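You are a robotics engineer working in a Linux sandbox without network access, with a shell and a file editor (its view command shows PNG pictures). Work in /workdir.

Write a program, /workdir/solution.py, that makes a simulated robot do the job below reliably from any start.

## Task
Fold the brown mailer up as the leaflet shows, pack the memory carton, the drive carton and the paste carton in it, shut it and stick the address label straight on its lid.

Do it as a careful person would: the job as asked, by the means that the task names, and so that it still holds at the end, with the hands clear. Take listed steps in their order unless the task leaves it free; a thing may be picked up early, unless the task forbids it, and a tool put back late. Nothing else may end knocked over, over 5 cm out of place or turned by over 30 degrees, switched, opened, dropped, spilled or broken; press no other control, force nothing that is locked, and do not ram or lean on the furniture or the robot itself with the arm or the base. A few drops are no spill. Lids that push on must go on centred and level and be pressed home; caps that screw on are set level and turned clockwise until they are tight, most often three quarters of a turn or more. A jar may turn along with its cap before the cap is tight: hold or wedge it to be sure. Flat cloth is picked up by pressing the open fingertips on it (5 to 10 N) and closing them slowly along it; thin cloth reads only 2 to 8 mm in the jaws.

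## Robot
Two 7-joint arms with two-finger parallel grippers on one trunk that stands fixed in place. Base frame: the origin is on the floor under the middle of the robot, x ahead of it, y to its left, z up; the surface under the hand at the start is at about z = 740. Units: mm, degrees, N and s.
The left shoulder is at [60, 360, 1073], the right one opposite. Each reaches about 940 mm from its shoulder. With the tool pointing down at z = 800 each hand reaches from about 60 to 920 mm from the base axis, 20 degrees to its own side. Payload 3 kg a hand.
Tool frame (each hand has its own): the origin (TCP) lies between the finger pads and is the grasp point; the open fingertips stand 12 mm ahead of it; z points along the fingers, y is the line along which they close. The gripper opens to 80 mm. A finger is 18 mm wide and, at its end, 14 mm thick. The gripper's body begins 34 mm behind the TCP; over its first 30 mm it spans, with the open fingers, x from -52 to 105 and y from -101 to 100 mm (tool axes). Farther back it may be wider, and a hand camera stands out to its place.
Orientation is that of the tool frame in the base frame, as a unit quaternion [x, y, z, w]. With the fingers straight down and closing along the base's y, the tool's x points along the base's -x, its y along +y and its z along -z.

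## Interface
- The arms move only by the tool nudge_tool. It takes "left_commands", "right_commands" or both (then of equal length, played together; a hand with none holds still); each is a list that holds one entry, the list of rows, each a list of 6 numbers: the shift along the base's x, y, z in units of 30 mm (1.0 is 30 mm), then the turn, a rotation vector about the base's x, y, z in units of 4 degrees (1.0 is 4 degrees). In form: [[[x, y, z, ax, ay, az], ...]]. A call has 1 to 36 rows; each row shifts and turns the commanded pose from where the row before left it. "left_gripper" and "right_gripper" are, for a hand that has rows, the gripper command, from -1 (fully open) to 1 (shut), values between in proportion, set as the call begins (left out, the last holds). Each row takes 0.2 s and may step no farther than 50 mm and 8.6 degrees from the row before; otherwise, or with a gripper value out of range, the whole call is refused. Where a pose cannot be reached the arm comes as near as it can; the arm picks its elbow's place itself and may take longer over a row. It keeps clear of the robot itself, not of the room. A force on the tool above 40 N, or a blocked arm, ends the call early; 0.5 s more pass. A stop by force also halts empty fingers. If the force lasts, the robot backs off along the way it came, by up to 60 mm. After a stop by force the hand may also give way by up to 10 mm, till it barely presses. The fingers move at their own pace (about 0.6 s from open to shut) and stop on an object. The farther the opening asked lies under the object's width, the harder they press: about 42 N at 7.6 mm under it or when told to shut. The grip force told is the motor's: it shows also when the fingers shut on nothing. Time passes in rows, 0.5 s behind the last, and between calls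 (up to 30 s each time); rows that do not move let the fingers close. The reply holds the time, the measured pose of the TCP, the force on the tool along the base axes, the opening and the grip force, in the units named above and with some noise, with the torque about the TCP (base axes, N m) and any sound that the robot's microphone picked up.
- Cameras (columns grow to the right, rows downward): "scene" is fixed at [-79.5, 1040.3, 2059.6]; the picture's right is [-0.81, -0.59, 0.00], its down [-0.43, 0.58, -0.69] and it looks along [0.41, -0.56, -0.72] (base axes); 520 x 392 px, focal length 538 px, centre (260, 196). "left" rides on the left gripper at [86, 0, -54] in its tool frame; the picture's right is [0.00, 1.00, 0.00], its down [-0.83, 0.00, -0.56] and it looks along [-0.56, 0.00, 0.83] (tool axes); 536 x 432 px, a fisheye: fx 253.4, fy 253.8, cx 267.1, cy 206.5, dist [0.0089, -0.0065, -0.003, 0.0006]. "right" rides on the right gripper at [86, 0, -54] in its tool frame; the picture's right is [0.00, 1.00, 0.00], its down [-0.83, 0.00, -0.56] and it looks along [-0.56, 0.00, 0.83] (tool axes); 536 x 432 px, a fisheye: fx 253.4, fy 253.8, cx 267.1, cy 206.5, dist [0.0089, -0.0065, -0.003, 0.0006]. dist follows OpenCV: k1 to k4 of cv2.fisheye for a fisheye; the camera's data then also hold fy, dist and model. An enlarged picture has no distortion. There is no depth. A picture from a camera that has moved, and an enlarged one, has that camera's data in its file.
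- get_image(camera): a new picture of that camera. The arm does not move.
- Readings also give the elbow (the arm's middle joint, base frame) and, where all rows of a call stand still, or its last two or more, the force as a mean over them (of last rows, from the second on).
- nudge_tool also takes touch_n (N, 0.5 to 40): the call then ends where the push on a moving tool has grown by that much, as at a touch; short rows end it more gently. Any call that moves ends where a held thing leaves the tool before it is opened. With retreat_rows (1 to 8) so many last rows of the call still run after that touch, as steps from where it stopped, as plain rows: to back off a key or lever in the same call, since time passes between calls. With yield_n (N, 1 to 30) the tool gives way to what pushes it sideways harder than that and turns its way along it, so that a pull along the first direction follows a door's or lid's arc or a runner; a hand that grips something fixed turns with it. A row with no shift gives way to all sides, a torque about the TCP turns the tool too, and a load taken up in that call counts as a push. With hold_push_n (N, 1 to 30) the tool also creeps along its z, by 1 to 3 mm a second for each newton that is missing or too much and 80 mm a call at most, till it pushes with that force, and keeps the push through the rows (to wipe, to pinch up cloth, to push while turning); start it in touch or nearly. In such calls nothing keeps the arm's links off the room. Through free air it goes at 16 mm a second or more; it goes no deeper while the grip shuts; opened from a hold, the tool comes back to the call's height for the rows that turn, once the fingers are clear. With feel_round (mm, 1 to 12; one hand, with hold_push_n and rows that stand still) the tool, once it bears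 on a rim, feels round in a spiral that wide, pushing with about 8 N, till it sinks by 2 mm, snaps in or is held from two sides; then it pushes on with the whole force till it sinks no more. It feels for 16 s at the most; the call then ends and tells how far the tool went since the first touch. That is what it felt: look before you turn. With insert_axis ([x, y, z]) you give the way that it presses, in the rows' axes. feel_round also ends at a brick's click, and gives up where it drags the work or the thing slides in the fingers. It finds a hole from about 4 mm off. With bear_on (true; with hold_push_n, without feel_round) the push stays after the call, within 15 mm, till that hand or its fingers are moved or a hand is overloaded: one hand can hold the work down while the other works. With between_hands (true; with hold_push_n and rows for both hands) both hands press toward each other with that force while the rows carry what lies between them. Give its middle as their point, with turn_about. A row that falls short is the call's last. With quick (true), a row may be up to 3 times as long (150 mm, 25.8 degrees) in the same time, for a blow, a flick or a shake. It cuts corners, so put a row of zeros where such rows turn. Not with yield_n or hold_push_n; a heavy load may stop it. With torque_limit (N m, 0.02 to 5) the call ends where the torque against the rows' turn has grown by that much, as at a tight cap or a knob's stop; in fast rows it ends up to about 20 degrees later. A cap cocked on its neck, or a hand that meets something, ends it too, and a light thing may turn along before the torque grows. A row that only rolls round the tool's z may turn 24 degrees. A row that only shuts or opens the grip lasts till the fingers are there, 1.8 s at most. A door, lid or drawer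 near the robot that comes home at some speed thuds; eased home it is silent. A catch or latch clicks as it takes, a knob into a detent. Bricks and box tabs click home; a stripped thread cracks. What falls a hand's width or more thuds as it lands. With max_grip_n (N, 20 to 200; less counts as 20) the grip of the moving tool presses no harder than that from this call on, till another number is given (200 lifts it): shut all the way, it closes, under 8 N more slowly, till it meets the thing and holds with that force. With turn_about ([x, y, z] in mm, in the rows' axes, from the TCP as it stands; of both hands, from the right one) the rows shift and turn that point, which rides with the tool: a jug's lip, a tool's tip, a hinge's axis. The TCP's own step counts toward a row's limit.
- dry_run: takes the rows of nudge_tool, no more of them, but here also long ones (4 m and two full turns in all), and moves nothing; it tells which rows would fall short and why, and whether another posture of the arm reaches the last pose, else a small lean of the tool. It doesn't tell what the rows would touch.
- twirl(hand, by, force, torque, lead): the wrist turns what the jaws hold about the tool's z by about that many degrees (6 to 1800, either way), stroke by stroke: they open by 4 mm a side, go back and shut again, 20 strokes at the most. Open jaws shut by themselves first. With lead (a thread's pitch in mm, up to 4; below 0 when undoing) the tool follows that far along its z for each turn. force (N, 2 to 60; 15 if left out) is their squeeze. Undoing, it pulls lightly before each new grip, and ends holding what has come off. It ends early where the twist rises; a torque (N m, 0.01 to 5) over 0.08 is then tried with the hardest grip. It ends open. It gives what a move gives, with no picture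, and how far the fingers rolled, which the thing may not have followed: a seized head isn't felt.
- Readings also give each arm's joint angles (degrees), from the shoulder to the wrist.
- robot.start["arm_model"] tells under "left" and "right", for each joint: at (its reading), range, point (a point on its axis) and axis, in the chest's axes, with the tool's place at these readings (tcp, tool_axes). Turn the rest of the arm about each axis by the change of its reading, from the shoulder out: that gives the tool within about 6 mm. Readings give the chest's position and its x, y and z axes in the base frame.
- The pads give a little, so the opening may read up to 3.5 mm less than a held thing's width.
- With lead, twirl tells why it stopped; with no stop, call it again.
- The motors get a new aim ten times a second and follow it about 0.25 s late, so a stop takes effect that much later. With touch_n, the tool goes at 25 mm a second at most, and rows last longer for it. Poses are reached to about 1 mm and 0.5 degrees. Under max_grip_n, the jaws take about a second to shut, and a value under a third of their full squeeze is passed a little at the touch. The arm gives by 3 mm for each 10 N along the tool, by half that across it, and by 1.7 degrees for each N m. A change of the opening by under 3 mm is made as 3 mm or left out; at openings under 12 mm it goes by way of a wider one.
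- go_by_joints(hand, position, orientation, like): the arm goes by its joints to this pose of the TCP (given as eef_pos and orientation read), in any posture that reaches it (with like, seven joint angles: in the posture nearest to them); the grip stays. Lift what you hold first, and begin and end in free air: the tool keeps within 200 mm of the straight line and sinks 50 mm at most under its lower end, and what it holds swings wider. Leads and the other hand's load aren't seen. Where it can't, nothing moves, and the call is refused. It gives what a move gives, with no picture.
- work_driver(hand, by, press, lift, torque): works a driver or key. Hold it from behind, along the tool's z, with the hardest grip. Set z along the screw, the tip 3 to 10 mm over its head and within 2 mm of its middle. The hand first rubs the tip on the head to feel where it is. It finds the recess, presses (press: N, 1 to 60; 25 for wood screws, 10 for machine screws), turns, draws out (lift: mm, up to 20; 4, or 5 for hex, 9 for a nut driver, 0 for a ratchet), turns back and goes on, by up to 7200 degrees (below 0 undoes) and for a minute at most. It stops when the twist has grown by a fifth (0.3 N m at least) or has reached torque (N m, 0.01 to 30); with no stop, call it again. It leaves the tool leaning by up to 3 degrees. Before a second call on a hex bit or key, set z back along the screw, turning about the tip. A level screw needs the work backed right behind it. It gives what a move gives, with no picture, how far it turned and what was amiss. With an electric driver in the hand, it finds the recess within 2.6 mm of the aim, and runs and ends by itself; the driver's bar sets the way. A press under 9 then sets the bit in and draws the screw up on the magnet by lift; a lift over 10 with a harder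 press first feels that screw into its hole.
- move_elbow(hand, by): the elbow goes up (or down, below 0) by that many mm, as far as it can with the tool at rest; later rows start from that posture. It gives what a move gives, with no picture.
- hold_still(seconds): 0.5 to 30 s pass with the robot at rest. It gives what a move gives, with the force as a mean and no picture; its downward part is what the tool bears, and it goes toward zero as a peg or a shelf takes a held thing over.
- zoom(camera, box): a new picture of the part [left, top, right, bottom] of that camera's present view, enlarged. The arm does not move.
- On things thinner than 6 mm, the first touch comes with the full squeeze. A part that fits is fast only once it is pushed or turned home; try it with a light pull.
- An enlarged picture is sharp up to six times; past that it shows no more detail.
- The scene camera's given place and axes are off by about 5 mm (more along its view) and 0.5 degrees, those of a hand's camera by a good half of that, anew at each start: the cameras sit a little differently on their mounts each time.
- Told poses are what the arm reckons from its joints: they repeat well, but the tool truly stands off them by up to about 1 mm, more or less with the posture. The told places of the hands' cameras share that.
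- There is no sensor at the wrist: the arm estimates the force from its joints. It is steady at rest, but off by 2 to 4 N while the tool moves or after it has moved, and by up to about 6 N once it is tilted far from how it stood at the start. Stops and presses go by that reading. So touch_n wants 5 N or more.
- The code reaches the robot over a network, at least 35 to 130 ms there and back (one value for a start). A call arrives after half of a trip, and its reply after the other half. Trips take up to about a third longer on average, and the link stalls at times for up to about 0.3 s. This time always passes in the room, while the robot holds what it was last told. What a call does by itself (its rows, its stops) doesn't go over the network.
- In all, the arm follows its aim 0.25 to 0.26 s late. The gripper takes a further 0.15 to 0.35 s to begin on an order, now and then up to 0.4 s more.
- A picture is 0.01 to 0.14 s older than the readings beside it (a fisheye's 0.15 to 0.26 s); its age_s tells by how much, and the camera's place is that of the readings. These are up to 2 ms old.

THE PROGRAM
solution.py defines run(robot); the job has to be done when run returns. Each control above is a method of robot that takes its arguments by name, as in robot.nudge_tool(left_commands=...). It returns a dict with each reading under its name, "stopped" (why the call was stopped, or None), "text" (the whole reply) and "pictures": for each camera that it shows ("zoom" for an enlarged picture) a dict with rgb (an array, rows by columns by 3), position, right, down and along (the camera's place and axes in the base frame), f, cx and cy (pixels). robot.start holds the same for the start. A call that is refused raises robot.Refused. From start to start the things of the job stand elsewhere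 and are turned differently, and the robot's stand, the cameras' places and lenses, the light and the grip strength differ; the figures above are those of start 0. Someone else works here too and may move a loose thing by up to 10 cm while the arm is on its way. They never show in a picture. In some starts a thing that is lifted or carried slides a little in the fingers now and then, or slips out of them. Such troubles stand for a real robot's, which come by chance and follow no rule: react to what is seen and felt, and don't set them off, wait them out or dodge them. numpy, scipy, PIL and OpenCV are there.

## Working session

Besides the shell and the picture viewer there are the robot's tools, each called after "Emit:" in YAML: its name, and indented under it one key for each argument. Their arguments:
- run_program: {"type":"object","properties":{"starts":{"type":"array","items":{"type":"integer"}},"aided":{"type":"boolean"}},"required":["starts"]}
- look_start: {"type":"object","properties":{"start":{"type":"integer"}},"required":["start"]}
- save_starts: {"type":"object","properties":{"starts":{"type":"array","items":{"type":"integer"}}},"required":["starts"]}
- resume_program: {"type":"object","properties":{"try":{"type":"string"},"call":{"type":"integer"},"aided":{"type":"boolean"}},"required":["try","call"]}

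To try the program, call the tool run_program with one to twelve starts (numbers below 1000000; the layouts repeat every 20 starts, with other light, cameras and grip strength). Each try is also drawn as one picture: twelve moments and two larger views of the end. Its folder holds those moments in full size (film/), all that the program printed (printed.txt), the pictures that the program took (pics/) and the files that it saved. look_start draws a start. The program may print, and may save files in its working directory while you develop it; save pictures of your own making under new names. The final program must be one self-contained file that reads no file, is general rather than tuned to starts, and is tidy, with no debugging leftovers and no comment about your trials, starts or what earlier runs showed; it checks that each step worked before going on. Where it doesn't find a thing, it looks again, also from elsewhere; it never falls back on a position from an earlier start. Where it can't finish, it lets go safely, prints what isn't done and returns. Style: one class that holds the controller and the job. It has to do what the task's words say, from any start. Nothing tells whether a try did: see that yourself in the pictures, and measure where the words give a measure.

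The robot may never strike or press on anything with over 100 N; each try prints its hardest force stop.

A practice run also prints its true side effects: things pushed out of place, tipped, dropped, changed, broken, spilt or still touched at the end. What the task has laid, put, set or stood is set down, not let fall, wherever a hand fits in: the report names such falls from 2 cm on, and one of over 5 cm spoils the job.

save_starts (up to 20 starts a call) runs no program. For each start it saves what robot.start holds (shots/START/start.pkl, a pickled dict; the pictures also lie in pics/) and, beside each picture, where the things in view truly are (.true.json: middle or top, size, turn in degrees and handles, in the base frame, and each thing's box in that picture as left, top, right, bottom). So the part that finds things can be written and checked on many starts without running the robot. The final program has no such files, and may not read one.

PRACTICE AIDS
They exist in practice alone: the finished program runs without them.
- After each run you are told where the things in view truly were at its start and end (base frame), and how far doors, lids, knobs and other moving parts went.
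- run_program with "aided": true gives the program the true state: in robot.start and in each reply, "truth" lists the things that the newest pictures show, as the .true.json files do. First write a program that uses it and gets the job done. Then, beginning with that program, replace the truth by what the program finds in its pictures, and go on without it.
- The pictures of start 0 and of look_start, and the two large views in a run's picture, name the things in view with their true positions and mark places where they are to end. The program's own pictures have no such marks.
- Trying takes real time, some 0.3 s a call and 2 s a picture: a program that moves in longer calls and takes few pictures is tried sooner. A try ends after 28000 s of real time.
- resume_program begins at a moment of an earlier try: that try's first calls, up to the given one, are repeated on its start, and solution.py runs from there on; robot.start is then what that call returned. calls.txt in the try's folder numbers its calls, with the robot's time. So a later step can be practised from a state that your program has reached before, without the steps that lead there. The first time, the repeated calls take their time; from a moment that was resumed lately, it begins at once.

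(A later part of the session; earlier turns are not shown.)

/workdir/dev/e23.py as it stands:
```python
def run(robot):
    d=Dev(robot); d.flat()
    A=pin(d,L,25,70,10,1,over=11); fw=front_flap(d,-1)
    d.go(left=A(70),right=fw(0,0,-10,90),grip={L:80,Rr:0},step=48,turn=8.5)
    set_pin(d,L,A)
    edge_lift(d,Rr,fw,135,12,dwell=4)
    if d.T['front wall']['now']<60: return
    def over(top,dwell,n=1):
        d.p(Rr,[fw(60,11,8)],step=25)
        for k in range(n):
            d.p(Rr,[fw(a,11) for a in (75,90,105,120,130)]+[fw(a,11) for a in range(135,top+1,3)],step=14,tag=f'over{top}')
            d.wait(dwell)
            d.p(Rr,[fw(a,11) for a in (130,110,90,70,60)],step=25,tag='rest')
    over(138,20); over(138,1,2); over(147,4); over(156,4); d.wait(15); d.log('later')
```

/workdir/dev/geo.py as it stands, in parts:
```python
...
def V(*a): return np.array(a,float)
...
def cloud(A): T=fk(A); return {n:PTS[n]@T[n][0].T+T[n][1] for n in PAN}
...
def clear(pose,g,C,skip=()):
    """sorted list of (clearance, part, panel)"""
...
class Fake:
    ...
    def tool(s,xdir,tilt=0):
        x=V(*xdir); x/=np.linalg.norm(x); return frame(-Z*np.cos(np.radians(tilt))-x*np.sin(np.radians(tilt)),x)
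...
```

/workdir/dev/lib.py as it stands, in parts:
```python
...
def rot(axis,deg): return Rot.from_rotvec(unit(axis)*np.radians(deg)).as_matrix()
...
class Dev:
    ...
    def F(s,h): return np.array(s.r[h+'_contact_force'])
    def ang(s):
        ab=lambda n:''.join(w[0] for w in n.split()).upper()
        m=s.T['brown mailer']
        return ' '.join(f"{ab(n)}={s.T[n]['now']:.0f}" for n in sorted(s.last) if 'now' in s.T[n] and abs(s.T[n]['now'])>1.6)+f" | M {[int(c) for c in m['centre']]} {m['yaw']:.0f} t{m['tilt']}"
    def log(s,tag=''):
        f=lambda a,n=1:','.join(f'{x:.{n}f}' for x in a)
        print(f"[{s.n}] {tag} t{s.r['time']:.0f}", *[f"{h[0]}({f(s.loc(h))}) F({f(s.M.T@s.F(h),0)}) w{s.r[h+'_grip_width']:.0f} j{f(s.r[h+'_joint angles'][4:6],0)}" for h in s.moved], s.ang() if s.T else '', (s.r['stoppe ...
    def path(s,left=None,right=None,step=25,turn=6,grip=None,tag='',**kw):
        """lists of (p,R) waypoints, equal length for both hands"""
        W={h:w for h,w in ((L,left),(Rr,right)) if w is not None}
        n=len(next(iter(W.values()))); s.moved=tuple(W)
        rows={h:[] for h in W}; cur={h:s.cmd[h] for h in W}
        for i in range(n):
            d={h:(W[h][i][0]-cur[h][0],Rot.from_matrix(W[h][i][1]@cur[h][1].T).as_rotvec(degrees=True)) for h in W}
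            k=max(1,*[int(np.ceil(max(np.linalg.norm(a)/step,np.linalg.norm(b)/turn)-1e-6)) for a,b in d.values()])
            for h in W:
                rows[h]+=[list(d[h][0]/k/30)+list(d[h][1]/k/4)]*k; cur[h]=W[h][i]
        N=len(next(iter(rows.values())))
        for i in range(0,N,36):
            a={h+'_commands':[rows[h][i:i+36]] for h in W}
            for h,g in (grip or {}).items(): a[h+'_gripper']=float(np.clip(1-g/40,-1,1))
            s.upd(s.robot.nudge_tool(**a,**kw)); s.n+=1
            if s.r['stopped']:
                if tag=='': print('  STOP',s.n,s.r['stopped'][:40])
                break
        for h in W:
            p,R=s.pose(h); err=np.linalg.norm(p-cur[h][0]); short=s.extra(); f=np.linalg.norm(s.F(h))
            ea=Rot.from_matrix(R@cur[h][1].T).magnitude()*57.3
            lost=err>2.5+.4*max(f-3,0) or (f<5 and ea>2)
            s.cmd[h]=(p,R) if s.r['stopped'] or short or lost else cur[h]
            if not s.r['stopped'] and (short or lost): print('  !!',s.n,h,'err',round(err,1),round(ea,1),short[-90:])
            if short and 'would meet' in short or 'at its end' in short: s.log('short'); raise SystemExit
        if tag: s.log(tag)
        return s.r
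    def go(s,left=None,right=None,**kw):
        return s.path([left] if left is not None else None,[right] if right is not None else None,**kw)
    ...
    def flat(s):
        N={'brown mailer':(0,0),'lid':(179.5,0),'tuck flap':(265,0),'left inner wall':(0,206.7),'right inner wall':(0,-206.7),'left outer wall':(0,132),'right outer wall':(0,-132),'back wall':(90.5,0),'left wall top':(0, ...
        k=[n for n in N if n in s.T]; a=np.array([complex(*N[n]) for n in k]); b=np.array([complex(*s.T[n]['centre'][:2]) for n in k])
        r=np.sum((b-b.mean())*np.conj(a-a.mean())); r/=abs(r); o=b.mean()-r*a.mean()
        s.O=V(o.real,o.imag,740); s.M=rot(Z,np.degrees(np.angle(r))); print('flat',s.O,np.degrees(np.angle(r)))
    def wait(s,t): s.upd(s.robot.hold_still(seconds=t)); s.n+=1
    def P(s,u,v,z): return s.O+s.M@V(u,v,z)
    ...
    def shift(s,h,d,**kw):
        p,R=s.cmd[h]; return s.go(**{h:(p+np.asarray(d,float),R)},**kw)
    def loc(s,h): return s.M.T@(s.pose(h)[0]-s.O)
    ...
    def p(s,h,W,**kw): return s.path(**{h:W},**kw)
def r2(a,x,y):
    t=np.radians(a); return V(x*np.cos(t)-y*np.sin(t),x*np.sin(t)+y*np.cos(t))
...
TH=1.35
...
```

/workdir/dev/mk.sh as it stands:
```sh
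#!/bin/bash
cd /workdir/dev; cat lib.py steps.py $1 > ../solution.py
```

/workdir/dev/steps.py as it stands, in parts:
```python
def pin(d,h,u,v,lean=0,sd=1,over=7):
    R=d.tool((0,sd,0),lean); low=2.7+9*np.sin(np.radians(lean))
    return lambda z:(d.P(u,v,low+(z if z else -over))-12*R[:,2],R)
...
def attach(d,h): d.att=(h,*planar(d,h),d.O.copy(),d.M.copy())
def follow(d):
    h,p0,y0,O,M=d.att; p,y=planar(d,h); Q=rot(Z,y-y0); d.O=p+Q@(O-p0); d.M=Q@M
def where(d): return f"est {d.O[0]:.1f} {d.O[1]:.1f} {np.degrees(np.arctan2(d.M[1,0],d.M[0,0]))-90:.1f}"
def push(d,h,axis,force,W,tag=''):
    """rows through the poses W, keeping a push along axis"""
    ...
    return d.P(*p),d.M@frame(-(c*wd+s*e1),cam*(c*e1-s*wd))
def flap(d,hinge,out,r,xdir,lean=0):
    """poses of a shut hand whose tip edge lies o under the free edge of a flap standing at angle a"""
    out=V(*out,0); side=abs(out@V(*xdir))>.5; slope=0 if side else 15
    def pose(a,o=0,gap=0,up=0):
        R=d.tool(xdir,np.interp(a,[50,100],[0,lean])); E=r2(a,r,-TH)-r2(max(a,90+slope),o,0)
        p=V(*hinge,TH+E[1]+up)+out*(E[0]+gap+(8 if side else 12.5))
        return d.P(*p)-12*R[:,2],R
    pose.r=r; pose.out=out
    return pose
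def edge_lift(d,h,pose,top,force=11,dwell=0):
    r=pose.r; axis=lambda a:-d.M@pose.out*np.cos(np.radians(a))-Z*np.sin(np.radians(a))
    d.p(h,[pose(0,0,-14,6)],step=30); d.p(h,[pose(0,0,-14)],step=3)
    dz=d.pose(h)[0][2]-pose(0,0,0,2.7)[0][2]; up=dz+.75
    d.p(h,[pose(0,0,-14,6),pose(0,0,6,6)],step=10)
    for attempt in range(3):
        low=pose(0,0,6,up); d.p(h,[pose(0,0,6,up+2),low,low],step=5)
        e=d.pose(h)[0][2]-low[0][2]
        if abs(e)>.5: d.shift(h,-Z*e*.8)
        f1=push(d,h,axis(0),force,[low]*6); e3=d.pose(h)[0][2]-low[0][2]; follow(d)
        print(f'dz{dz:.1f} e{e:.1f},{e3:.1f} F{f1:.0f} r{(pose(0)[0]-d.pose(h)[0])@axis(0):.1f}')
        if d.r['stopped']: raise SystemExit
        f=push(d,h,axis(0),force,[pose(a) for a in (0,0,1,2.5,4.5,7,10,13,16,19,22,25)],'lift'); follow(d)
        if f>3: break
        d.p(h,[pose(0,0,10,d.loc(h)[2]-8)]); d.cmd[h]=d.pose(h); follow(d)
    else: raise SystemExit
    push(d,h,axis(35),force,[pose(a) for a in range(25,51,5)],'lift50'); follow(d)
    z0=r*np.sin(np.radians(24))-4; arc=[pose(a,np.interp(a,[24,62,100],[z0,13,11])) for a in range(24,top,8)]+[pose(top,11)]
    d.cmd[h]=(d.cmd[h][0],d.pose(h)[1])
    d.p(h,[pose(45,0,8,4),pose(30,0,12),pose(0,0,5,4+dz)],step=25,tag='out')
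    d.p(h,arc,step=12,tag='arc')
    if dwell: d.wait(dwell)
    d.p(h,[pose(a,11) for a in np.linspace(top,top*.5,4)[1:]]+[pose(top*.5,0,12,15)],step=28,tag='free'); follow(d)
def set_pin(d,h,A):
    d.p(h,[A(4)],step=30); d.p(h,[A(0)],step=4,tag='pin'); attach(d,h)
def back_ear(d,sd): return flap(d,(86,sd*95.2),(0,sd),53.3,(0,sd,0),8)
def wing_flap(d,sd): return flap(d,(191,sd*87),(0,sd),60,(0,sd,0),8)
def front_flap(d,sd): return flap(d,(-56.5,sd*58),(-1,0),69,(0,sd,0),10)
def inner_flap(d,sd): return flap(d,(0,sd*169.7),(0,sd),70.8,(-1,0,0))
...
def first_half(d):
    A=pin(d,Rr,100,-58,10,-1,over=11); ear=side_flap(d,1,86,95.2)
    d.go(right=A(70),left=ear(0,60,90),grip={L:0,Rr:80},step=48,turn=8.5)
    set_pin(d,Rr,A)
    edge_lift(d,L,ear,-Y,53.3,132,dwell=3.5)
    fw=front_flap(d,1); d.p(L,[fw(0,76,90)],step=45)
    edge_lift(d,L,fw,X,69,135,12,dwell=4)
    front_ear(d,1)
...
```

View /tmp/z.png

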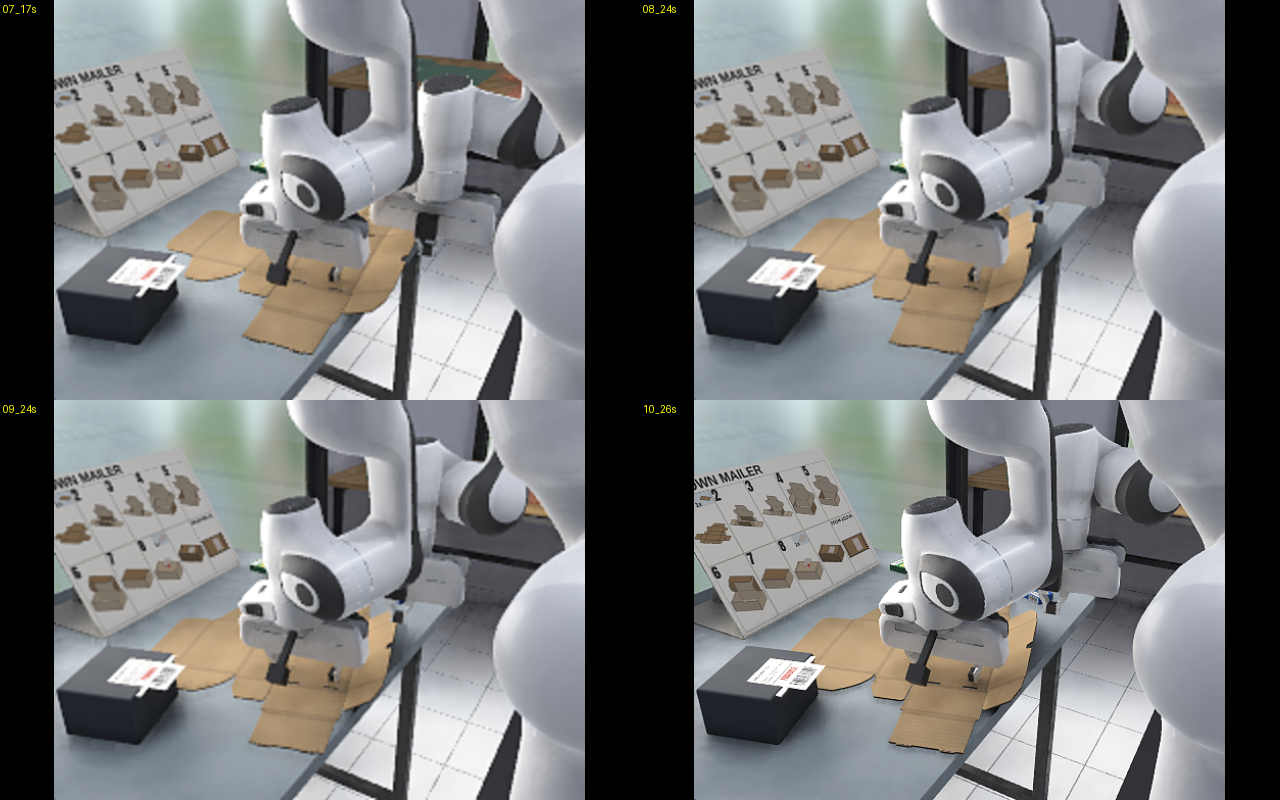

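```bash
cd /workdir; cat > /tmp/t.py <<'EOF'
import sys; sys.path.insert(0,'/workdir/dev')
from geo import *
d=Fake()
for u,v,lean in ((30,85,10),(25,85,12),(20,85,15),(15,85,20)):
    R=d.tool((1,0,0),lean); p=V(u,v,2.7+9*np.sin(np.radians(lean)))-12*R[:,2]
    best=[]
    for a in range(0,161,5):
        c=[x for x in clear((p,R),80,cloud({'FW':a})) if x[2] in('FW','LFE','RFE') or x[1] in('cam',)]
        best+= [(c[0][0],c[0][1],c[0][2],a)]
    print(u,v,lean,min(best[:28]),min(best))
EOF
python /tmp/t.py
```

```text
30 85 10 (8.644090604402129, 'block', 'FW', 125) (8.644090604402129, 'block', 'FW', 125)
25 85 12 (8.876776822758965, 'block', 'FW', 120) (8.876776822758965, 'block', 'FW', 120)
20 85 15 (9.78975468197006, 'block', 'FW', 120) (6.069543261314871, 'f+', 'FW', 160)
15 85 20 (12.774733759317781, 'cam', 'LLW', 0) (2.466428611528728, 'f+', 'FW', 160)
```

```bash
cd /workdir; python - <<'EOF'
s=open('dev/steps.py').read()
s=s.replace("def pin(d,h,u,v,lean=0,sd=1,over=7):\n    R=d.tool((0,sd,0),lean)","def pin(d,h,u,v,lean=0,sd=1,over=7):\n    R=d.tool((0,sd,0) if sd else (1,0,0),lean)")
s=s.replace("flap(d,(-56.5,sd*58)","flap(d,(-56.5,sd*80)")
open('dev/steps.py','w').write(s)
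s=open('dev/e23.py').read()
s=s.replace("pin(d,L,25,70,10,1,over=11)","pin(d,L,27,90,12,0,over=10)")
open('dev/e23.py','w').write(s)
EOF
dev/mk.sh e23.py
```

```text
(no output)
```

Emit:
run_program:
  starts: [14]
  aided: true

```text
start 14: the program ran to its end; ended at 29 s after 15 calls; force stops 0; side effects: parcel is still touched; parcel left side is still touched; picture: runs/041_start14/film.png
truly, at the start (base frame, mm): brown mailer middle [451.0, 35.0, 741.0], turned -82.0 degrees; memory carton middle [798.0, -246.0, 748.0], turned 85.0 degrees; brown mailer inside top [455.0, 36.0, 743.0], turned -82.0 degrees; drive carton middle [484.0, -247.0, 748.0], turned 158.0 degrees; paste carton middle [646.0, -228.0, 748.0], turned -40.0 degrees; address label middle [600.0, 312.0, 815.0], turned -72.0 degrees; brown mailer right inner wall middle [481.0, -169.0, 741.0], turned to 0.0 degrees (shut 90.0, open 0.0); brown mailer left lid wing middle [613.0, 172.0, 741.0], turned to 0.0 degrees (shut 90.0, open 0.0); brown mailer left back ear middle [522.0, 167.0, 741.0], turned to 0.0 degrees (shut 90.0, open 0.0); label feeder middle [639.0, 325.0, 777.0], turned -72.0 degrees; brown mailer right wall top middle [475.0, -133.0, 741.0], turned to 0.0 degrees (shut 90.0, open 0.0); brown mailer lid middle [629.0, 61.0, 741.0], turned to -0.0 degrees (shut 90.0, open 0.0); brown mailer back wall middle [541.0, 48.0, 741.0], turned to -0.0 degrees (shut 90.0, open 0.0); brown mailer tuck flap middle [713.0, 73.0, 741.0], turned to -0.0 degrees (shut 90.0, open 0.0); brown mailer right outer wall middle [470.0, -96.0, 741.0], turned to -0.0 degrees (shut 90.0, open 0.0); brown mailer left outer wall middle [432.0, 166.0, 741.0], turned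 to -0.0 degrees (shut 90.0, open 0.0)
truly, at the end (base frame, mm): brown mailer middle [458.0, 35.0, 741.0], turned -80.0 degrees; memory carton middle [798.0, -246.0, 748.0], turned 85.0 degrees; brown mailer inside top [462.0, 35.0, 743.0], turned -80.0 degrees; drive carton middle [484.0, -247.0, 748.0], turned 158.0 degrees; paste carton middle [646.0, -228.0, 748.0], turned -40.0 degrees; address label middle [600.0, 312.0, 815.0], turned -72.0 degrees; brown mailer left outer wall middle [436.0, 165.0, 741.0], turned to -0.0 degrees (shut 90.0, open 0.0); brown mailer left back ear middle [526.0, 168.0, 742.0], turned to 0.0 degrees (shut 90.0, open 0.0); brown mailer left wall top middle [430.0, 202.0, 741.0], turned to 0.3 degrees (shut 90.0, open 0.0); brown mailer right front ear middle [391.0, -99.0, 745.0], turned to 0.2 degrees (shut 90.0, open 0.0); brown mailer back wall middle [548.0, 50.0, 741.0], turned to 0.0 degrees (shut 90.0, open 0.0); brown mailer front wall middle [370.0, 20.0, 745.0], turned to 6.2 degrees (shut 90.0, open 0.0); brown mailer left inner wall middle [424.0, 238.0, 742.0], turned to -0.0 degrees (shut 90.0, open 0.0); brown mailer left front ear middle [351.0, 138.0, 745.0], turned to 0.0 degrees (shut 90.0, open 0.0); brown mailer right outer wall middle [481.0, -96.0, 742.0], turned to -0.0 degrees (shut 90.0, open 0.0); brown mailer left lid wing middle [617.0, 175.0, 742.0], turned to 0.0 degrees (shut 90.0, open 0.0)
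truly, parts that move: brown mailer right inner wall turns from 90 (shut) to 0 (open) degrees: 0 at the start, 0 to 0 on the way, 0 at the end; brown mailer left lid wing turns from 90 (shut) to 0 (open) degrees: 0 at the start, 0 to 0 on the way, 0 at the end; brown mailer left back ear turns from 90 (shut) to 0 (open) degrees: 0 at the start, 0 to 0 on the way, 0 at the end; brown mailer right wall top turns from 90 (shut) to 0 (open) degrees: 0 at the start, 0 to 0 on the way, -0 at the end; brown mailer lid turns from 90 (shut) to 0 (open) degrees: -0 at the start, -0 to -0 on the way, -0 at the end; brown mailer back wall turns from 90 (shut) to 0 (open) degrees: -0 at the start, -0 to -0 on the way, 0 at the end; brown mailer tuck flap turns from 90 (shut) to 0 (open) degrees: -0 at the start, -0 to -0 on the way, -0 at the end; brown mailer right outer wall turns from 90 (shut) to 0 (open) degrees: -0 at the start, -0 to -0 on the way, -0 at the end
flat [451.1  35.1 740. ] 8.24544157750264
[3] pin t7 l(30.8,89.3,16.3) F(-9,7,29) w80 j-4,28  | M [451, 35, 741] -82 t0  
dz0.5 e1.5,0.1 F8 r-1.1
[10] lift t17 r(-126.7,-81.1,39.7) F(-7,-6,-2) w0 j-19,12 FW=22 | M [458, 35, 742] -80 t0  
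[11] lift50 t18 r(-102.1,-77.1,60.5) F(0,-0,-0) w0 j-15,16 FW=6 | M [459, 35, 741] -80 t0  
[12] out t20 r(-143.0,-79.8,16.7) F(0,1,0) w0 j-24,7 FW=6 | M [459, 35, 741] -80 t0  
[13] arc t23 r(-28.4,-82.0,55.7) F(-1,-0,-0) w0 j-6,13 FW=6 | M [459, 35, 741] -80 t0  
[15] free t29 r(-108.7,-81.4,91.5) F(1,1,-0) w0 j-5,16 FW=6 | M [458, 35, 741] -80 t0
```

```bash
cd /workdir; python - <<'EOF'
s=open('dev/steps.py').read()
a=s.index('def edge_lift('); b=s.index('def set_pin(')
s=s[:a]+'''def edge_lift(d,h,pose,top,force=10,dwell=0):
    r=pose.r; axis=lambda a:-d.M@pose.out*np.cos(np.radians(a))-Z*np.sin(np.radians(a))
    d.p(h,[pose(0,0,-14,6)],step=30); d.p(h,[pose(0,0,-14)],step=3)
    dz=d.pose(h)[0][2]-pose(0,0,0,2.7)[0][2]
    d.p(h,[pose(0,0,-14,6),pose(0,0,6,6)],step=10)
    for attempt in range(4):
        up=dz+(1.2 if attempt else .65)
        low=pose(0,0,6,up); d.p(h,[pose(0,0,6,up+2),low,low],step=8)
        e=d.pose(h)[0][2]-low[0][2]
        if abs(e)>.6: d.shift(h,-Z*e*.7)
        f1=push(d,h,axis(0),force,[low]*6); e3=d.pose(h)[0][2]-low[0][2]; follow(d)
        print(f'dz{dz:.1f} e{e:.1f},{e3:.1f} F{f1:.0f} r{(pose(0)[0]-d.pose(h)[0])@axis(0):.1f}',d.ang()[:14])
        if d.r['stopped']: raise SystemExit
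        if attempt==0: f=push(d,h,axis(0),force,[pose(a) for a in (0,0,1.5,4,7,10,14,18,22,26,30,30)],'prime')
        else: f=push(d,h,axis(0),force,[pose(a,8) for a in (7,9,13,17,22,27,32,37)],'lift')
        follow(d)
        if attempt and f>3: break
        z=d.loc(h)[2]-10; d.p(h,[pose(0,0,0,z),pose(0,0,8,z*.7)],step=15); d.cmd[h]=d.pose(h)[0],d.cmd[h][1]; follow(d)
    else: raise SystemExit
    push(d,h,axis(15),force-2,[pose(a,8) for a in (37,43,49,55)],'lift55'); follow(d)
    d.p(h,[pose(a,10) for a in list(range(66,top,8))+[top]],step=12,tag='arc')
    if dwell: d.wait(dwell)
    d.p(h,[pose(a,10) for a in np.linspace(top,top*.5,4)[1:]]+[pose(top*.5,0,12,15)],step=28,tag='free'); follow(d)
'''+s[b:]
open('dev/steps.py','w').write(s)
EOF
sed -i 's/135,12,dwell=4/135,dwell=4/' dev/e23.py; dev/mk.sh e23.py
```

```text
(no output)
```

Emit:
run_program:
  starts: [14]
  aided: true

```text
start 14: the program ran to its end; ended at 32 s after 18 calls; force stops 0; side effects: parcel is still touched; parcel left side is still touched; picture: runs/042_start14/film.png
truly, at the start (base frame, mm): brown mailer middle [451.0, 35.0, 741.0], turned -82.0 degrees; memory carton middle [798.0, -246.0, 748.0], turned 85.0 degrees; brown mailer inside top [455.0, 36.0, 743.0], turned -82.0 degrees; drive carton middle [484.0, -247.0, 748.0], turned 158.0 degrees; paste carton middle [646.0, -228.0, 748.0], turned -40.0 degrees; address label middle [600.0, 312.0, 815.0], turned -72.0 degrees; brown mailer right inner wall middle [481.0, -169.0, 741.0], turned to 0.0 degrees (shut 90.0, open 0.0); brown mailer left lid wing middle [613.0, 172.0, 741.0], turned to 0.0 degrees (shut 90.0, open 0.0); brown mailer left back ear middle [522.0, 167.0, 741.0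], turned to 0.0 degrees (shut 90.0, open 0.0); label feeder middle [639.0, 325.0, 777.0], turned -72.0 degrees; brown mailer right wall top middle [475.0, -133.0, 741.0], turned to 0.0 degrees (shut 90.0, open 0.0); brown mailer lid middle [629.0, 61.0, 741.0], turned to -0.0 degrees (shut 90.0, open 0.0); brown mailer back wall middle [541.0, 48.0, 741.0], turned to -0.0 degrees (shut 90.0, open 0.0); brown mailer tuck flap middle [713.0, 73.0, 741.0], turned to -0.0 degrees (shut 90.0, open 0.0); brown mailer right outer wall middle [470.0, -96.0, 741.0], turned to -0.0 degrees (shut 90.0, open 0.0); brown mailer left outer wall middle [432.0, 166.0, 741.0], turned to -0.0 degrees (shut 90.0, open 0.0)
truly, at the end (base frame, mm): brown mailer middle [460.0, 34.0, 741.0], turned -80.0 degrees; memory carton middle [798.0, -246.0, 748.0], turned 85.0 degrees; brown mailer inside top [464.0, 35.0, 743.0], turned -80.0 degrees; drive carton middle [484.0, -247.0, 748.0], turned 158.0 degrees; paste carton middle [646.0, -228.0, 748.0], turned -40.0 degrees; address label middle [600.0, 312.0, 815.0], turned -72.0 degrees; brown mailer left outer wall middle [436.0, 164.0, 741.0], turned to -0.0 degrees (shut 90.0, open 0.0); brown mailer left back ear middle [526.0, 168.0, 742.0], turned to 0.0 degrees (shut 90.0, open 0.0); brown mailer left wall top middle [430.0, 201.0, 741.0], turned to 0.4 degrees (shut 90.0, open 0.0); brown mailer right front ear middle [395.0, -100.0, 747.0], turned to 0.2 degrees (shut 90.0, open 0.0); brown mailer back wall middle [549.0, 50.0, 741.0], turned to 0.0 degrees (shut 90.0, open 0.0); brown mailer front wall middle [372.0, 18.0, 747.0], turned to 9.5 degrees (shut 90.0, open 0.0); brown mailer left inner wall middle [423.0, 237.0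, 742.0], turned to -0.0 degrees (shut 90.0, open 0.0); brown mailer left front ear middle [351.0, 136.0, 747.0], turned to 0.0 degrees (shut 90.0, open 0.0); brown mailer left lid wing middle [617.0, 177.0, 742.0], turned to 0.0 degrees (shut 90.0, open 0.0); brown mailer right outer wall middle [484.0, -96.0, 742.0], turned to -0.0 degrees (shut 90.0, open 0.0)
truly, parts that move: brown mailer right inner wall turns from 90 (shut) to 0 (open) degrees: 0 at the start, 0 to 0 on the way, 0 at the end; brown mailer left lid wing turns from 90 (shut) to 0 (open) degrees: 0 at the start, 0 to 0 on the way, 0 at the end; brown mailer left back ear turns from 90 (shut) to 0 (open) degrees: 0 at the start, 0 to 0 on the way, 0 at the end; brown mailer right wall top turns from 90 (shut) to 0 (open) degrees: 0 at the start, 0 to 0 on the way, -0 at the end; brown mailer lid turns from 90 (shut) to 0 (open) degrees: -0 at the start, -0 to -0 on the way, -0 at the end; brown mailer back wall turns from 90 (shut) to 0 (open) degrees: -0 at the start, -0 to -0 on the way, 0 at the end; brown mailer tuck flap turns from 90 (shut) to 0 (open) degrees: -0 at the start, -0 to -0 on the way, -0 at the end; brown mailer right outer wall turns from 90 (shut) to 0 (open) degrees: -0 at the start, -0 to -0 on the way, -0 at the end
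flat [451.1  35.1 740. ] 8.24544157750264
[3] pin t7 l(30.4,89.6,16.4) F(-9,7,29) w80 j-4,28  | M [451, 35, 741] -82 t0  
dz0.5 e1.6,-0.4 F6 r-0.9  | M [454, 35,
[10] prime t17 r(-121.3,-79.3,47.5) F(0,-0,-0) w0 j-18,12  | M [457, 35, 741] -81 t0  
dz0.5 e-0.2,-1.0 F8 r-2.4  | M [458, 34,
[14] lift t23 r(-124.7,-80.6,45.9) F(-6,-2,-3) w0 j-19,13 FW=28 | M [460, 34, 742] -80 t0  
[15] lift55 t24 r(-111.5,-78.6,63.5) F(-0,-0,-2) w0 j-14,15 FW=10 | M [461, 34, 741] -80 t0  
[16] arc t26 r(-27.5,-82.2,55.5) F(-1,1,0) w0 j-5,14 FW=10 | M [460, 34, 741] -80 t0  
[18] free t32 r(-108.9,-81.5,90.8) F(1,1,-1) w0 j-5,16 FW=10 | M [460, 34, 741] -80 t0
```

```bash
cd /workdir; cat > dev/e21.py <<'EOF'
def run(robot):
    d=Dev(robot); d.flat(); h=Rr
    A=pin(d,L,40,62,10,1,over=11); v=-62
    d.go(left=A(70),right=(d.P(-140,v,100),d.tool((0,-1,0))),grip={Rr:0,L:80},step=48,turn=8.5)
    set_pin(d,L,A)
    def side(x,z):
        R=d.tool((-1,0,0)); return d.P(-x-9,v,z)-12*R[:,2],R
    def outer(x,z):
        R=d.tool((0,-1,0)); return d.P(-x-14,v,z)-12*R[:,2],R
    def pad(x,z):
        R=rot(d.M@Y,-2.6)@d.tool((0,-1,0)); y=R[:,1]*np.sign(R[:,1]@d.M[:,0]); return d.P(-x,v,z+.3)+40*y-12*R[:,2],R
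    for name,f,g in (('outer',outer,0),('pad',pad,80),('side',side,0)):
      for force in (6,9):
        d.p(h,[f(131,25)],grip={h:g},step=30,turn=8.5)
        low=f(131,1.2); d.p(h,[f(131,4),low,low],step=14); e=d.pose(h)[0][2]-low[0][2]
        if abs(e)>.6: d.shift(h,-Z*e*.7)
        F1=push(d,h,d.M@X,force,[low]*9); p0=d.pose(h)[0]; z0=p0[2]-low[0][2]+1.2; a0=d.T['front wall']['now']
        out=[]
        for rows in ([0,0,1,3,5,7],[7,9,11,13,15,17]):
            F2=push(d,h,d.M@X,force,[f(131-z*z/138,z) for z in rows]); p=d.pose(h)[0]; a=d.T['front wall']['now']; zc=d.T['front wall']['centre'][2]
            out.append(f"dz{p[2]-p0[2]:.1f} a{a:.1f} zc{zc} slip{p[2]-p0[2]-69*(np.sin(np.radians(a))-np.sin(np.radians(a0))):.1f} F{F2:.1f} |")
            if d.r['stopped']: return
        print(name,force,f'z{z0:.1f} F{F1:.1f} a0 {a0} |',*out)
        d.cmd[h]=d.pose(h); follow(d); d.p(h,[f(135,20)],step=7); d.cmd[h]=d.pose(h); follow(d)
    print(where(d)); d.log('end')
EOF
dev/mk.sh e21.py
```

```text
(no output)
```

Emit:
run_program:
  starts: [14]
  aided: true

```text
start 14: the program ran to its end; ended at 59 s after 39 calls; force stops 0; side effects: parcel is still touched; parcel back is still touched; picture: runs/043_start14/film.png
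truly, at the start (base frame, mm): brown mailer middle [451.0, 35.0, 741.0], turned -82.0 degrees; memory carton middle [798.0, -246.0, 748.0], turned 85.0 degrees; brown mailer inside top [455.0, 36.0, 743.0], turned -82.0 degrees; drive carton middle [484.0, -247.0, 748.0], turned 158.0 degrees; paste carton middle [646.0, -228.0, 748.0], turned -40.0 degrees; address label middle [600.0, 312.0, 815.0], turned -72.0 degrees; brown mailer right inner wall middle [481.0, -169.0, 741.0], turned to 0.0 degrees (shut 90.0, open 0.0); brown mailer left lid wing middle [613.0, 172.0, 741.0], turned to 0.0 degrees (shut 90.0, open 0.0); brown mailer left back ear middle [522.0, 167.0, 741.0], turned to 0.0 degrees (shut 90.0, open 0.0); label feeder middle [639.0, 325.0, 777.0], turned -72.0 degrees; brown mailer right wall top middle [475.0, -133.0, 741.0], turned to 0.0 degrees (shut 90.0, open 0.0); brown mailer lid middle [629.0, 61.0, 741.0], turned to -0.0 degrees (shut 90.0, open 0.0); brown mailer back wall middle [541.0, 48.0, 741.0], turned to -0.0 degrees (shut 90.0, open 0.0); brown mailer tuck flap middle [713.0, 73.0, 741.0], turned to -0.0 degrees (shut 90.0, open 0.0); brown mailer right outer wall middle [470.0, -96.0, 741.0], turned to -0.0 degrees (shut 90.0, open 0.0); brown mailer left outer wall middle [432.0, 166.0, 741.0], turned to -0.0 degrees (shut 90.0, open 0.0)
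truly, at the end (base frame, mm): brown mailer middle [458.0, 35.0, 741.0], turned -80.0 degrees; memory carton middle [798.0, -246.0, 748.0], turned 85.0 degrees; brown mailer inside top [462.0, 36.0, 743.0], turned -80.0 degrees; drive carton middle [484.0, -247.0, 748.0], turned 158.0 degrees; paste carton middle [646.0, -228.0, 748.0], turned -40.0 degrees; address label middle [600.0, 312.0, 815.0], turned -72.0 degrees; brown mailer left back ear middle [525.0, 169.0, 742.0], turned to 0.1 degrees (shut 90.0, open 0.0); brown mailer back wall middle [548.0, 51.0, 741.0], turned to 0.0 degrees (shut 90.0, open 0.0); brown mailer left outer wall middle [435.0, 165.0, 741.0], turned to 0.0 degrees (shut 90.0, open 0.0); brown mailer front wall middle [370.0, 19.0, 741.0], turned to -0.0 degrees (shut 90.0, open 0.0); brown mailer right front ear middle [392.0, -99.0, 742.0], turned to 0.1 degrees (shut 90.0, open 0.0); brown mailer left wall top middle [428.0, 202.0, 742.0], turned to -0.0 degrees (shut 90.0, open 0.0); brown mailer left front ear middle [349.0, 137.0, 742.0], turned to 0.0 degrees (shut 90.0, open 0.0); brown mailer left lid wing middle [615.0, 177.0, 742.0], turned to 0.1 degrees (shut 90.0, open 0.0); brown mailer left inner wall middle [422.0, 238.0, 742.0], turned to -0.0 degrees (shut 90.0, open 0.0); brown mailer lid middle [635.0, 67.0, 742.0], turned to 0.0 degrees (shut 90.0, open 0.0)
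truly, parts that move: brown mailer right inner wall turns from 90 (shut) to 0 (open) degrees: 0 at the start, 0 to 0 on the way, 0 at the end; brown mailer left lid wing turns from 90 (shut) to 0 (open) degrees: 0 at the start, 0 to 0.1 on the way, 0.1 at the end; brown mailer left back ear turns from 90 (shut) to 0 (open) degrees: 0 at the start, 0 to 0.1 on the way, 0.1 at the end; brown mailer right wall top turns from 90 (shut) to 0 (open) degrees: 0 at the start, 0 to 0 on the way, 0 at the end; brown mailer lid turns from 90 (shut) to 0 (open) degrees: -0 at the start, -0 to -0 on the way, 0 at the end; brown mailer back wall turns from 90 (shut) to 0 (open) degrees: -0 at the start, -0 to -0 on the way, 0 at the end; brown mailer tuck flap turns from 90 (shut) to 0 (open) degrees: -0 at the start, -0 to -0 on the way, -0 at the end; brown mailer right outer wall turns from 90 (shut) to 0 (open) degrees: -0 at the start, -0 to -0 on the way, -0 at the end
flat [451.1  35.1 740. ] 8.24544157750264
[3] pin t6 l(40.3,63.0,16.0) F(-7,5,29) w80 j4,6  | M [451, 35, 741] -82 t0  
outer 6 z0.6 F5.6 a0 -0.0 | dz6.4 a5.5 zc745.0 slip-0.2 F3.3 | dz15.4 a12.4 zc749.0 slip0.6 F5.7 |
  !! 9 right err 3.4 0.2 
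outer 9 z0.3 F7.6 a0 -0.0 | dz6.2 a5.3 zc745.0 slip-0.2 F7.8 | dz15.5 a13.2 zc749.0 slip-0.3 F8.7 |
  !! 15 right err 4.8 0.7 
pad 6 z0.8 F5.6 a0 -0.0 | dz5.6 a4.9 zc744.0 slip-0.3 F6.2 | dz17.2 a-0.0 zc741.0 slip17.2 F0.0 |
pad 9 z-0.4 F8.5 a0 -0.0 | dz5.9 a4.9 zc744.0 slip0.0 F7.3 | dz16.2 a13.4 zc749.0 slip0.2 F5.9 |
  !! 27 right err 4.2 0.5 
side 6 z1.5 F4.9 a0 -0.0 | dz5.4 a4.4 zc744.0 slip0.1 F6.5 | dz16.8 a-0.0 zc741.0 slip16.8 F-0.0 |
side 9 z1.6 F8.9 a0 -0.0 | dz5.3 a4.5 zc744.0 slip-0.1 F8.6 | dz15.3 a12.5 zc749.0 slip0.4 F8.3 |
  !! 39 right err 4.2 0.8 
est 456.2 34.7 -81.1
[39] end t59 r(-140.2,-61.5,33.9) F(1,1,-1) w0 j3,8  | M [458, 35, 741] -80 t0
```

```bash
cd /workdir; python - <<'EOF'
s=open('dev/steps.py').read()
a=s.index('def flap('); b=s.index('def back_ear(')
s=s[:a]+'''def flap(d,hinge,out,r,xdir,lean=0,drift=0):
    """poses of a shut hand whose tip edge lies o under the free edge of a flap standing at angle a"""
    out=V(*out,0); side=abs(out@V(*xdir))>.5; slope=0 if side else 15
    def pose(a,o=0,gap=0,up=0):
        R=d.tool(xdir,np.interp(a,[50,100],[0,lean])); E=r2(a,r,-TH)-r2(max(a,90+slope),o,0)
        p=V(*hinge,TH+E[1]+up)+out*(E[0]+gap+(8 if side else 12.5))+Y*np.interp(a,[50,90],[0,drift])
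        return d.P(*p)-12*R[:,2],R
    pose.r=r; pose.out=out
    return pose
def edge_lift(d,h,pose,top,force=11,dwell=0):
    r=pose.r; axis=lambda a:-d.M@pose.out*np.cos(np.radians(a))-Z*np.sin(np.radians(a))
    d.p(h,[pose(0,0,-14,6)],step=30); d.p(h,[pose(0,0,-14)],step=3)
    dz=d.pose(h)[0][2]-pose(0,0,0,2.7)[0][2]
    d.p(h,[pose(0,0,-14,6),pose(0,0,6,6)],step=10)
    for attempt in range(4):
        up=dz+.65
        low=pose(0,0,6,up); d.p(h,[pose(0,0,6,up+2),low,low],step=8)
        e=d.pose(h)[0][2]-low[0][2]
        if abs(e)>.8: d.shift(h,-Z*e*.5)
        f1=push(d,h,axis(0),force,[low]*7); e3=d.pose(h)[0][2]-low[0][2]; follow(d)
        print(f'dz{dz:.1f} e{e:.1f},{e3:.1f} F{f1:.0f} r{(pose(0)[0]-d.pose(h)[0])@axis(0):.1f}')
        if d.r['stopped']: raise SystemExit
        f=push(d,h,axis(20),force,[pose(a) for a in (0,1.5,4,7,10,14,18,22,26,30,34,38,42,46,50,50)],'lift'); follow(d)
        z=d.loc(h)[2]-10; d.p(h,[pose(45,0,6,6),pose(0,0,0,z*.8),pose(0,0,7,z*.4)],step=25); d.cmd[h]=d.pose(h)[0],d.cmd[h][1]; follow(d)
        if f>4: break
    else: raise SystemExit
    o=lambda a:np.interp(a,[20,45,62],[r*.342-3.5-dz,.21*r,11])
    d.p(h,[pose(20,o(20),4)],step=20,tag='out')
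    d.p(h,[pose(a,o(a)) for a in list(range(20,top,8))+[top]],step=13,tag='arc')
    if dwell: d.wait(dwell)
    d.p(h,[pose(a,11) for a in np.linspace(top,top*.5,4)[1:]]+[pose(top*.5,0,12,15)],step=28,tag='free'); follow(d)
def set_pin(d,h,A):
    d.p(h,[A(4)],step=30); d.p(h,[A(0)],step=4); d.shift(h,d.F(h)*V(.4,.4,0),tag='pin'); attach(d,h)
'''+s[b:]
s=s.replace("flap(d,(-56.5,sd*80),(-1,0),69,(0,sd,0),10)","flap(d,(-56.5,sd*55),(-1,0),69,(0,sd,0),10,sd*28)")
open('dev/steps.py','w').write(s)
s=open('dev/e23.py').read()
s=s.replace("pin(d,L,27,90,12,0,over=10)","pin(d,L,27,70,12,0,over=10)").replace('135,dwell=4','135,13,dwell=4')
open('dev/e23.py','w').write(s)
EOF
dev/mk.sh e23.py
```

```text
(no output)
```

Emit:
run_program:
  starts: [14]
  aided: true

```text
start 14: the program ran to its end; ended at 44 s after 24 calls; force stops 1, the hardest at 40 N; side effects: parcel is still touched; parcel left side is still touched; picture: runs/044_start14/film.png
truly, at the start (base frame, mm): brown mailer middle [451.0, 35.0, 741.0], turned -82.0 degrees; memory carton middle [798.0, -246.0, 748.0], turned 85.0 degrees; brown mailer inside top [455.0, 36.0, 743.0], turned -82.0 degrees; drive carton middle [484.0, -247.0, 748.0], turned 158.0 degrees; paste carton middle [646.0, -228.0, 748.0], turned -40.0 degrees; address label middle [600.0, 312.0, 815.0], turned -72.0 degrees; brown mailer right inner wall middle [481.0, -169.0, 741.0], turned to 0.0 degrees (shut 90.0, open 0.0); brown mailer left lid wing middle [613.0, 172.0, 741.0], turned to 0.0 degrees (shut 90.0, open 0.0); brown mailer left back ear middle [522.0, 167.0, 741.0], turned to 0.0 degrees (shut 90.0, open 0.0); label feeder middle [639.0, 325.0, 777.0], turned -72.0 degrees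; brown mailer right wall top middle [475.0, -133.0, 741.0], turned to 0.0 degrees (shut 90.0, open 0.0); brown mailer lid middle [629.0, 61.0, 741.0], turned to -0.0 degrees (shut 90.0, open 0.0); brown mailer back wall middle [541.0, 48.0, 741.0], turned to -0.0 degrees (shut 90.0, open 0.0); brown mailer tuck flap middle [713.0, 73.0, 741.0], turned to -0.0 degrees (shut 90.0, open 0.0); brown mailer right outer wall middle [470.0, -96.0, 741.0], turned to -0.0 degrees (shut 90.0, open 0.0); brown mailer left outer wall middle [432.0, 166.0, 741.0], turned to -0.0 degrees (shut 90.0, open 0.0)
truly, at the end (base frame, mm): brown mailer middle [501.0, 54.0, 741.0], turned -72.0 degrees; memory carton middle [798.0, -246.0, 748.0], turned 85.0 degrees; brown mailer inside top [505.0, 56.0, 743.0], turned -72.0 degrees; drive carton middle [484.0, -247.0, 748.0], turned 158.0 degrees; paste carton middle [646.0, -228.0, 748.0], turned -40.0 degrees; address label middle [600.0, 312.0, 815.0], turned -72.0 degrees; brown mailer left outer wall middle [460.0, 180.0, 741.0], turned to 0.0 degrees (shut 90.0, open 0.0); brown mailer left front ear middle [379.0, 141.0, 744.0], turned to 0.0 degrees (shut 90.0, open 0.0); brown mailer front wall middle [416.0, 26.0, 744.0], turned to 4.6 degrees (shut 90.0, open 0.0); brown mailer left wall top middle [448.0, 216.0, 742.0], turned to 0.1 degrees (shut 90.0, open 0.0); brown mailer left back ear middle [548.0, 196.0, 742.0], turned to 0.2 degrees (shut 90.0, open 0.0); brown mailer back wall middle [588.0, 83.0, 741.0], turned to -0.0 degrees (shut 90.0, open 0.0); brown mailer right front ear middle [454.0, -88.0, 744.0], turned to 0.2 degrees (shut 90.0, open 0.0); brown mailer left inner wall middle [437.0, 251.0, 742.0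], turned to -0.0 degrees (shut 90.0, open 0.0); brown mailer right outer wall middle [543.0, -71.0, 742.0], turned to 0.0 degrees (shut 90.0, open 0.0); brown mailer left lid wing middle [637.0, 217.0, 742.0], turned to 0.1 degrees (shut 90.0, open 0.0)
truly, parts that move: brown mailer right inner wall turns from 90 (shut) to 0 (open) degrees: 0 at the start, 0 to 0 on the way, 0 at the end; brown mailer left lid wing turns from 90 (shut) to 0 (open) degrees: 0 at the start, 0 to 0.1 on the way, 0.1 at the end; brown mailer left back ear turns from 90 (shut) to 0 (open) degrees: 0 at the start, 0 to 0.2 on the way, 0.2 at the end; brown mailer right wall top turns from 90 (shut) to 0 (open) degrees: 0 at the start, 0 to 0 on the way, -0 at the end; brown mailer lid turns from 90 (shut) to 0 (open) degrees: -0 at the start, -0 to -0 on the way, 0 at the end; brown mailer back wall turns from 90 (shut) to 0 (open) degrees: -0 at the start, -0 to -0 on the way, -0 at the end; brown mailer tuck flap turns from 90 (shut) to 0 (open) degrees: -0 at the start, -0 to -0 on the way, -0 at the end; brown mailer right outer wall turns from 90 (shut) to 0 (open) degrees: -0 at the start, -0 to 0.3 on the way, 0 at the end
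flat [451.1  35.1 740. ] 8.24544157750264
  !! 4 left err 11.0 0.9 
[4] pin t8 l(29.8,70.3,16.3) F(1,-1,24) w80 j-6,28  | M [451, 35, 741] -82 t0  
dz0.6 e1.1,0.2 F11 r-1.4
[11] lift t17 r(-125.9,-56.5,36.7) F(1,1,0) w0 j-20,13 FW=4 | M [459, 37, 741] -79 t0 stopped in row 9 (left hand): the force on the tool passed its limit a 
dz0.6 e0.2,0.4 F0 r-18.6
[15] lift t25 r(-63.4,-55.4,54.6) F(1,0,-1) w0 j-17,21 FW=4 | M [501, 54, 741] -72 t0  
dz0.6 e-0.1,-0.4 F0 r-19.5
[19] lift t33 r(-44.0,-54.8,47.9) F(-0,-1,-1) w0 j-19,22 FW=5 | M [501, 54, 741] -72 t0  
dz0.6 e-0.2,-0.3 F-0 r-19.0
[23] lift t42 r(-44.2,-54.5,47.7) F(1,-0,-1) w0 j-20,22 FW=5 | M [501, 54, 741] -72 t0
```

```bash
cd /workdir; python - <<'EOF'
s=open('dev/steps.py').read()
s=s.replace("flap(d,(-56.5,sd*55),(-1,0),69,(0,sd,0),10,sd*28)","flap(d,(-56.5,sd*22),(-1,0),69,(0,sd,0),12,sd*60)")
s=s.replace("Y*np.interp(a,[50,90],[0,drift])","Y*(drift if o else 0)")
s=s.replace("d.p(h,[A(0)],step=4); d.shift(h,d.F(h)*V(.4,.4,0),tag='pin'); attach(d,h)","d.p(h,[A(0)],step=4); d.cmd[h]=A(0); c=A(0)[0]+d.F(h)*V(.4,.4,0); d.p(h,[(c,A(0)[1])],tag='pin'); d.cmd[h]=(c,A(0)[1]); attach(d,h)")
s=s.replace("'lift'); follow(d)\n","'lift'); follow(d)\n        if d.r['stopped']: raise SystemExit\n")
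s=s.replace("+[pose(top*.5,0,12,15)]","+[pose(top*.5,1,12,15)]")
open('dev/steps.py','w').write(s)
s=open('dev/lib.py').read()
s=s.replace("lost=err>2.5+.4*max(f-3,0) or (f<5 and ea>2)","lost=f<5 and (err>2.5 or ea>2)")
open('dev/lib.py','w').write(s)
s=open('dev/e23.py').read()
s=s.replace("pin(d,L,27,70,12,0,over=10)","pin(d,L,95,35,15,1,over=9)").replace('135,13,dwell=4','130,12,dwell=4')
s=s.replace("    def over(","    d.p(L,[A(20)]); set_pin(d,L,pin(d,L,27,85,12,0,over=8)) if 0 else set_pin(d,L,pin(d,L,125,45,15,1,over=9))\n    def over(")
open('dev/e23.py','w').write(s)
EOF
dev/mk.sh e23.py
```

```text
(no output)
```

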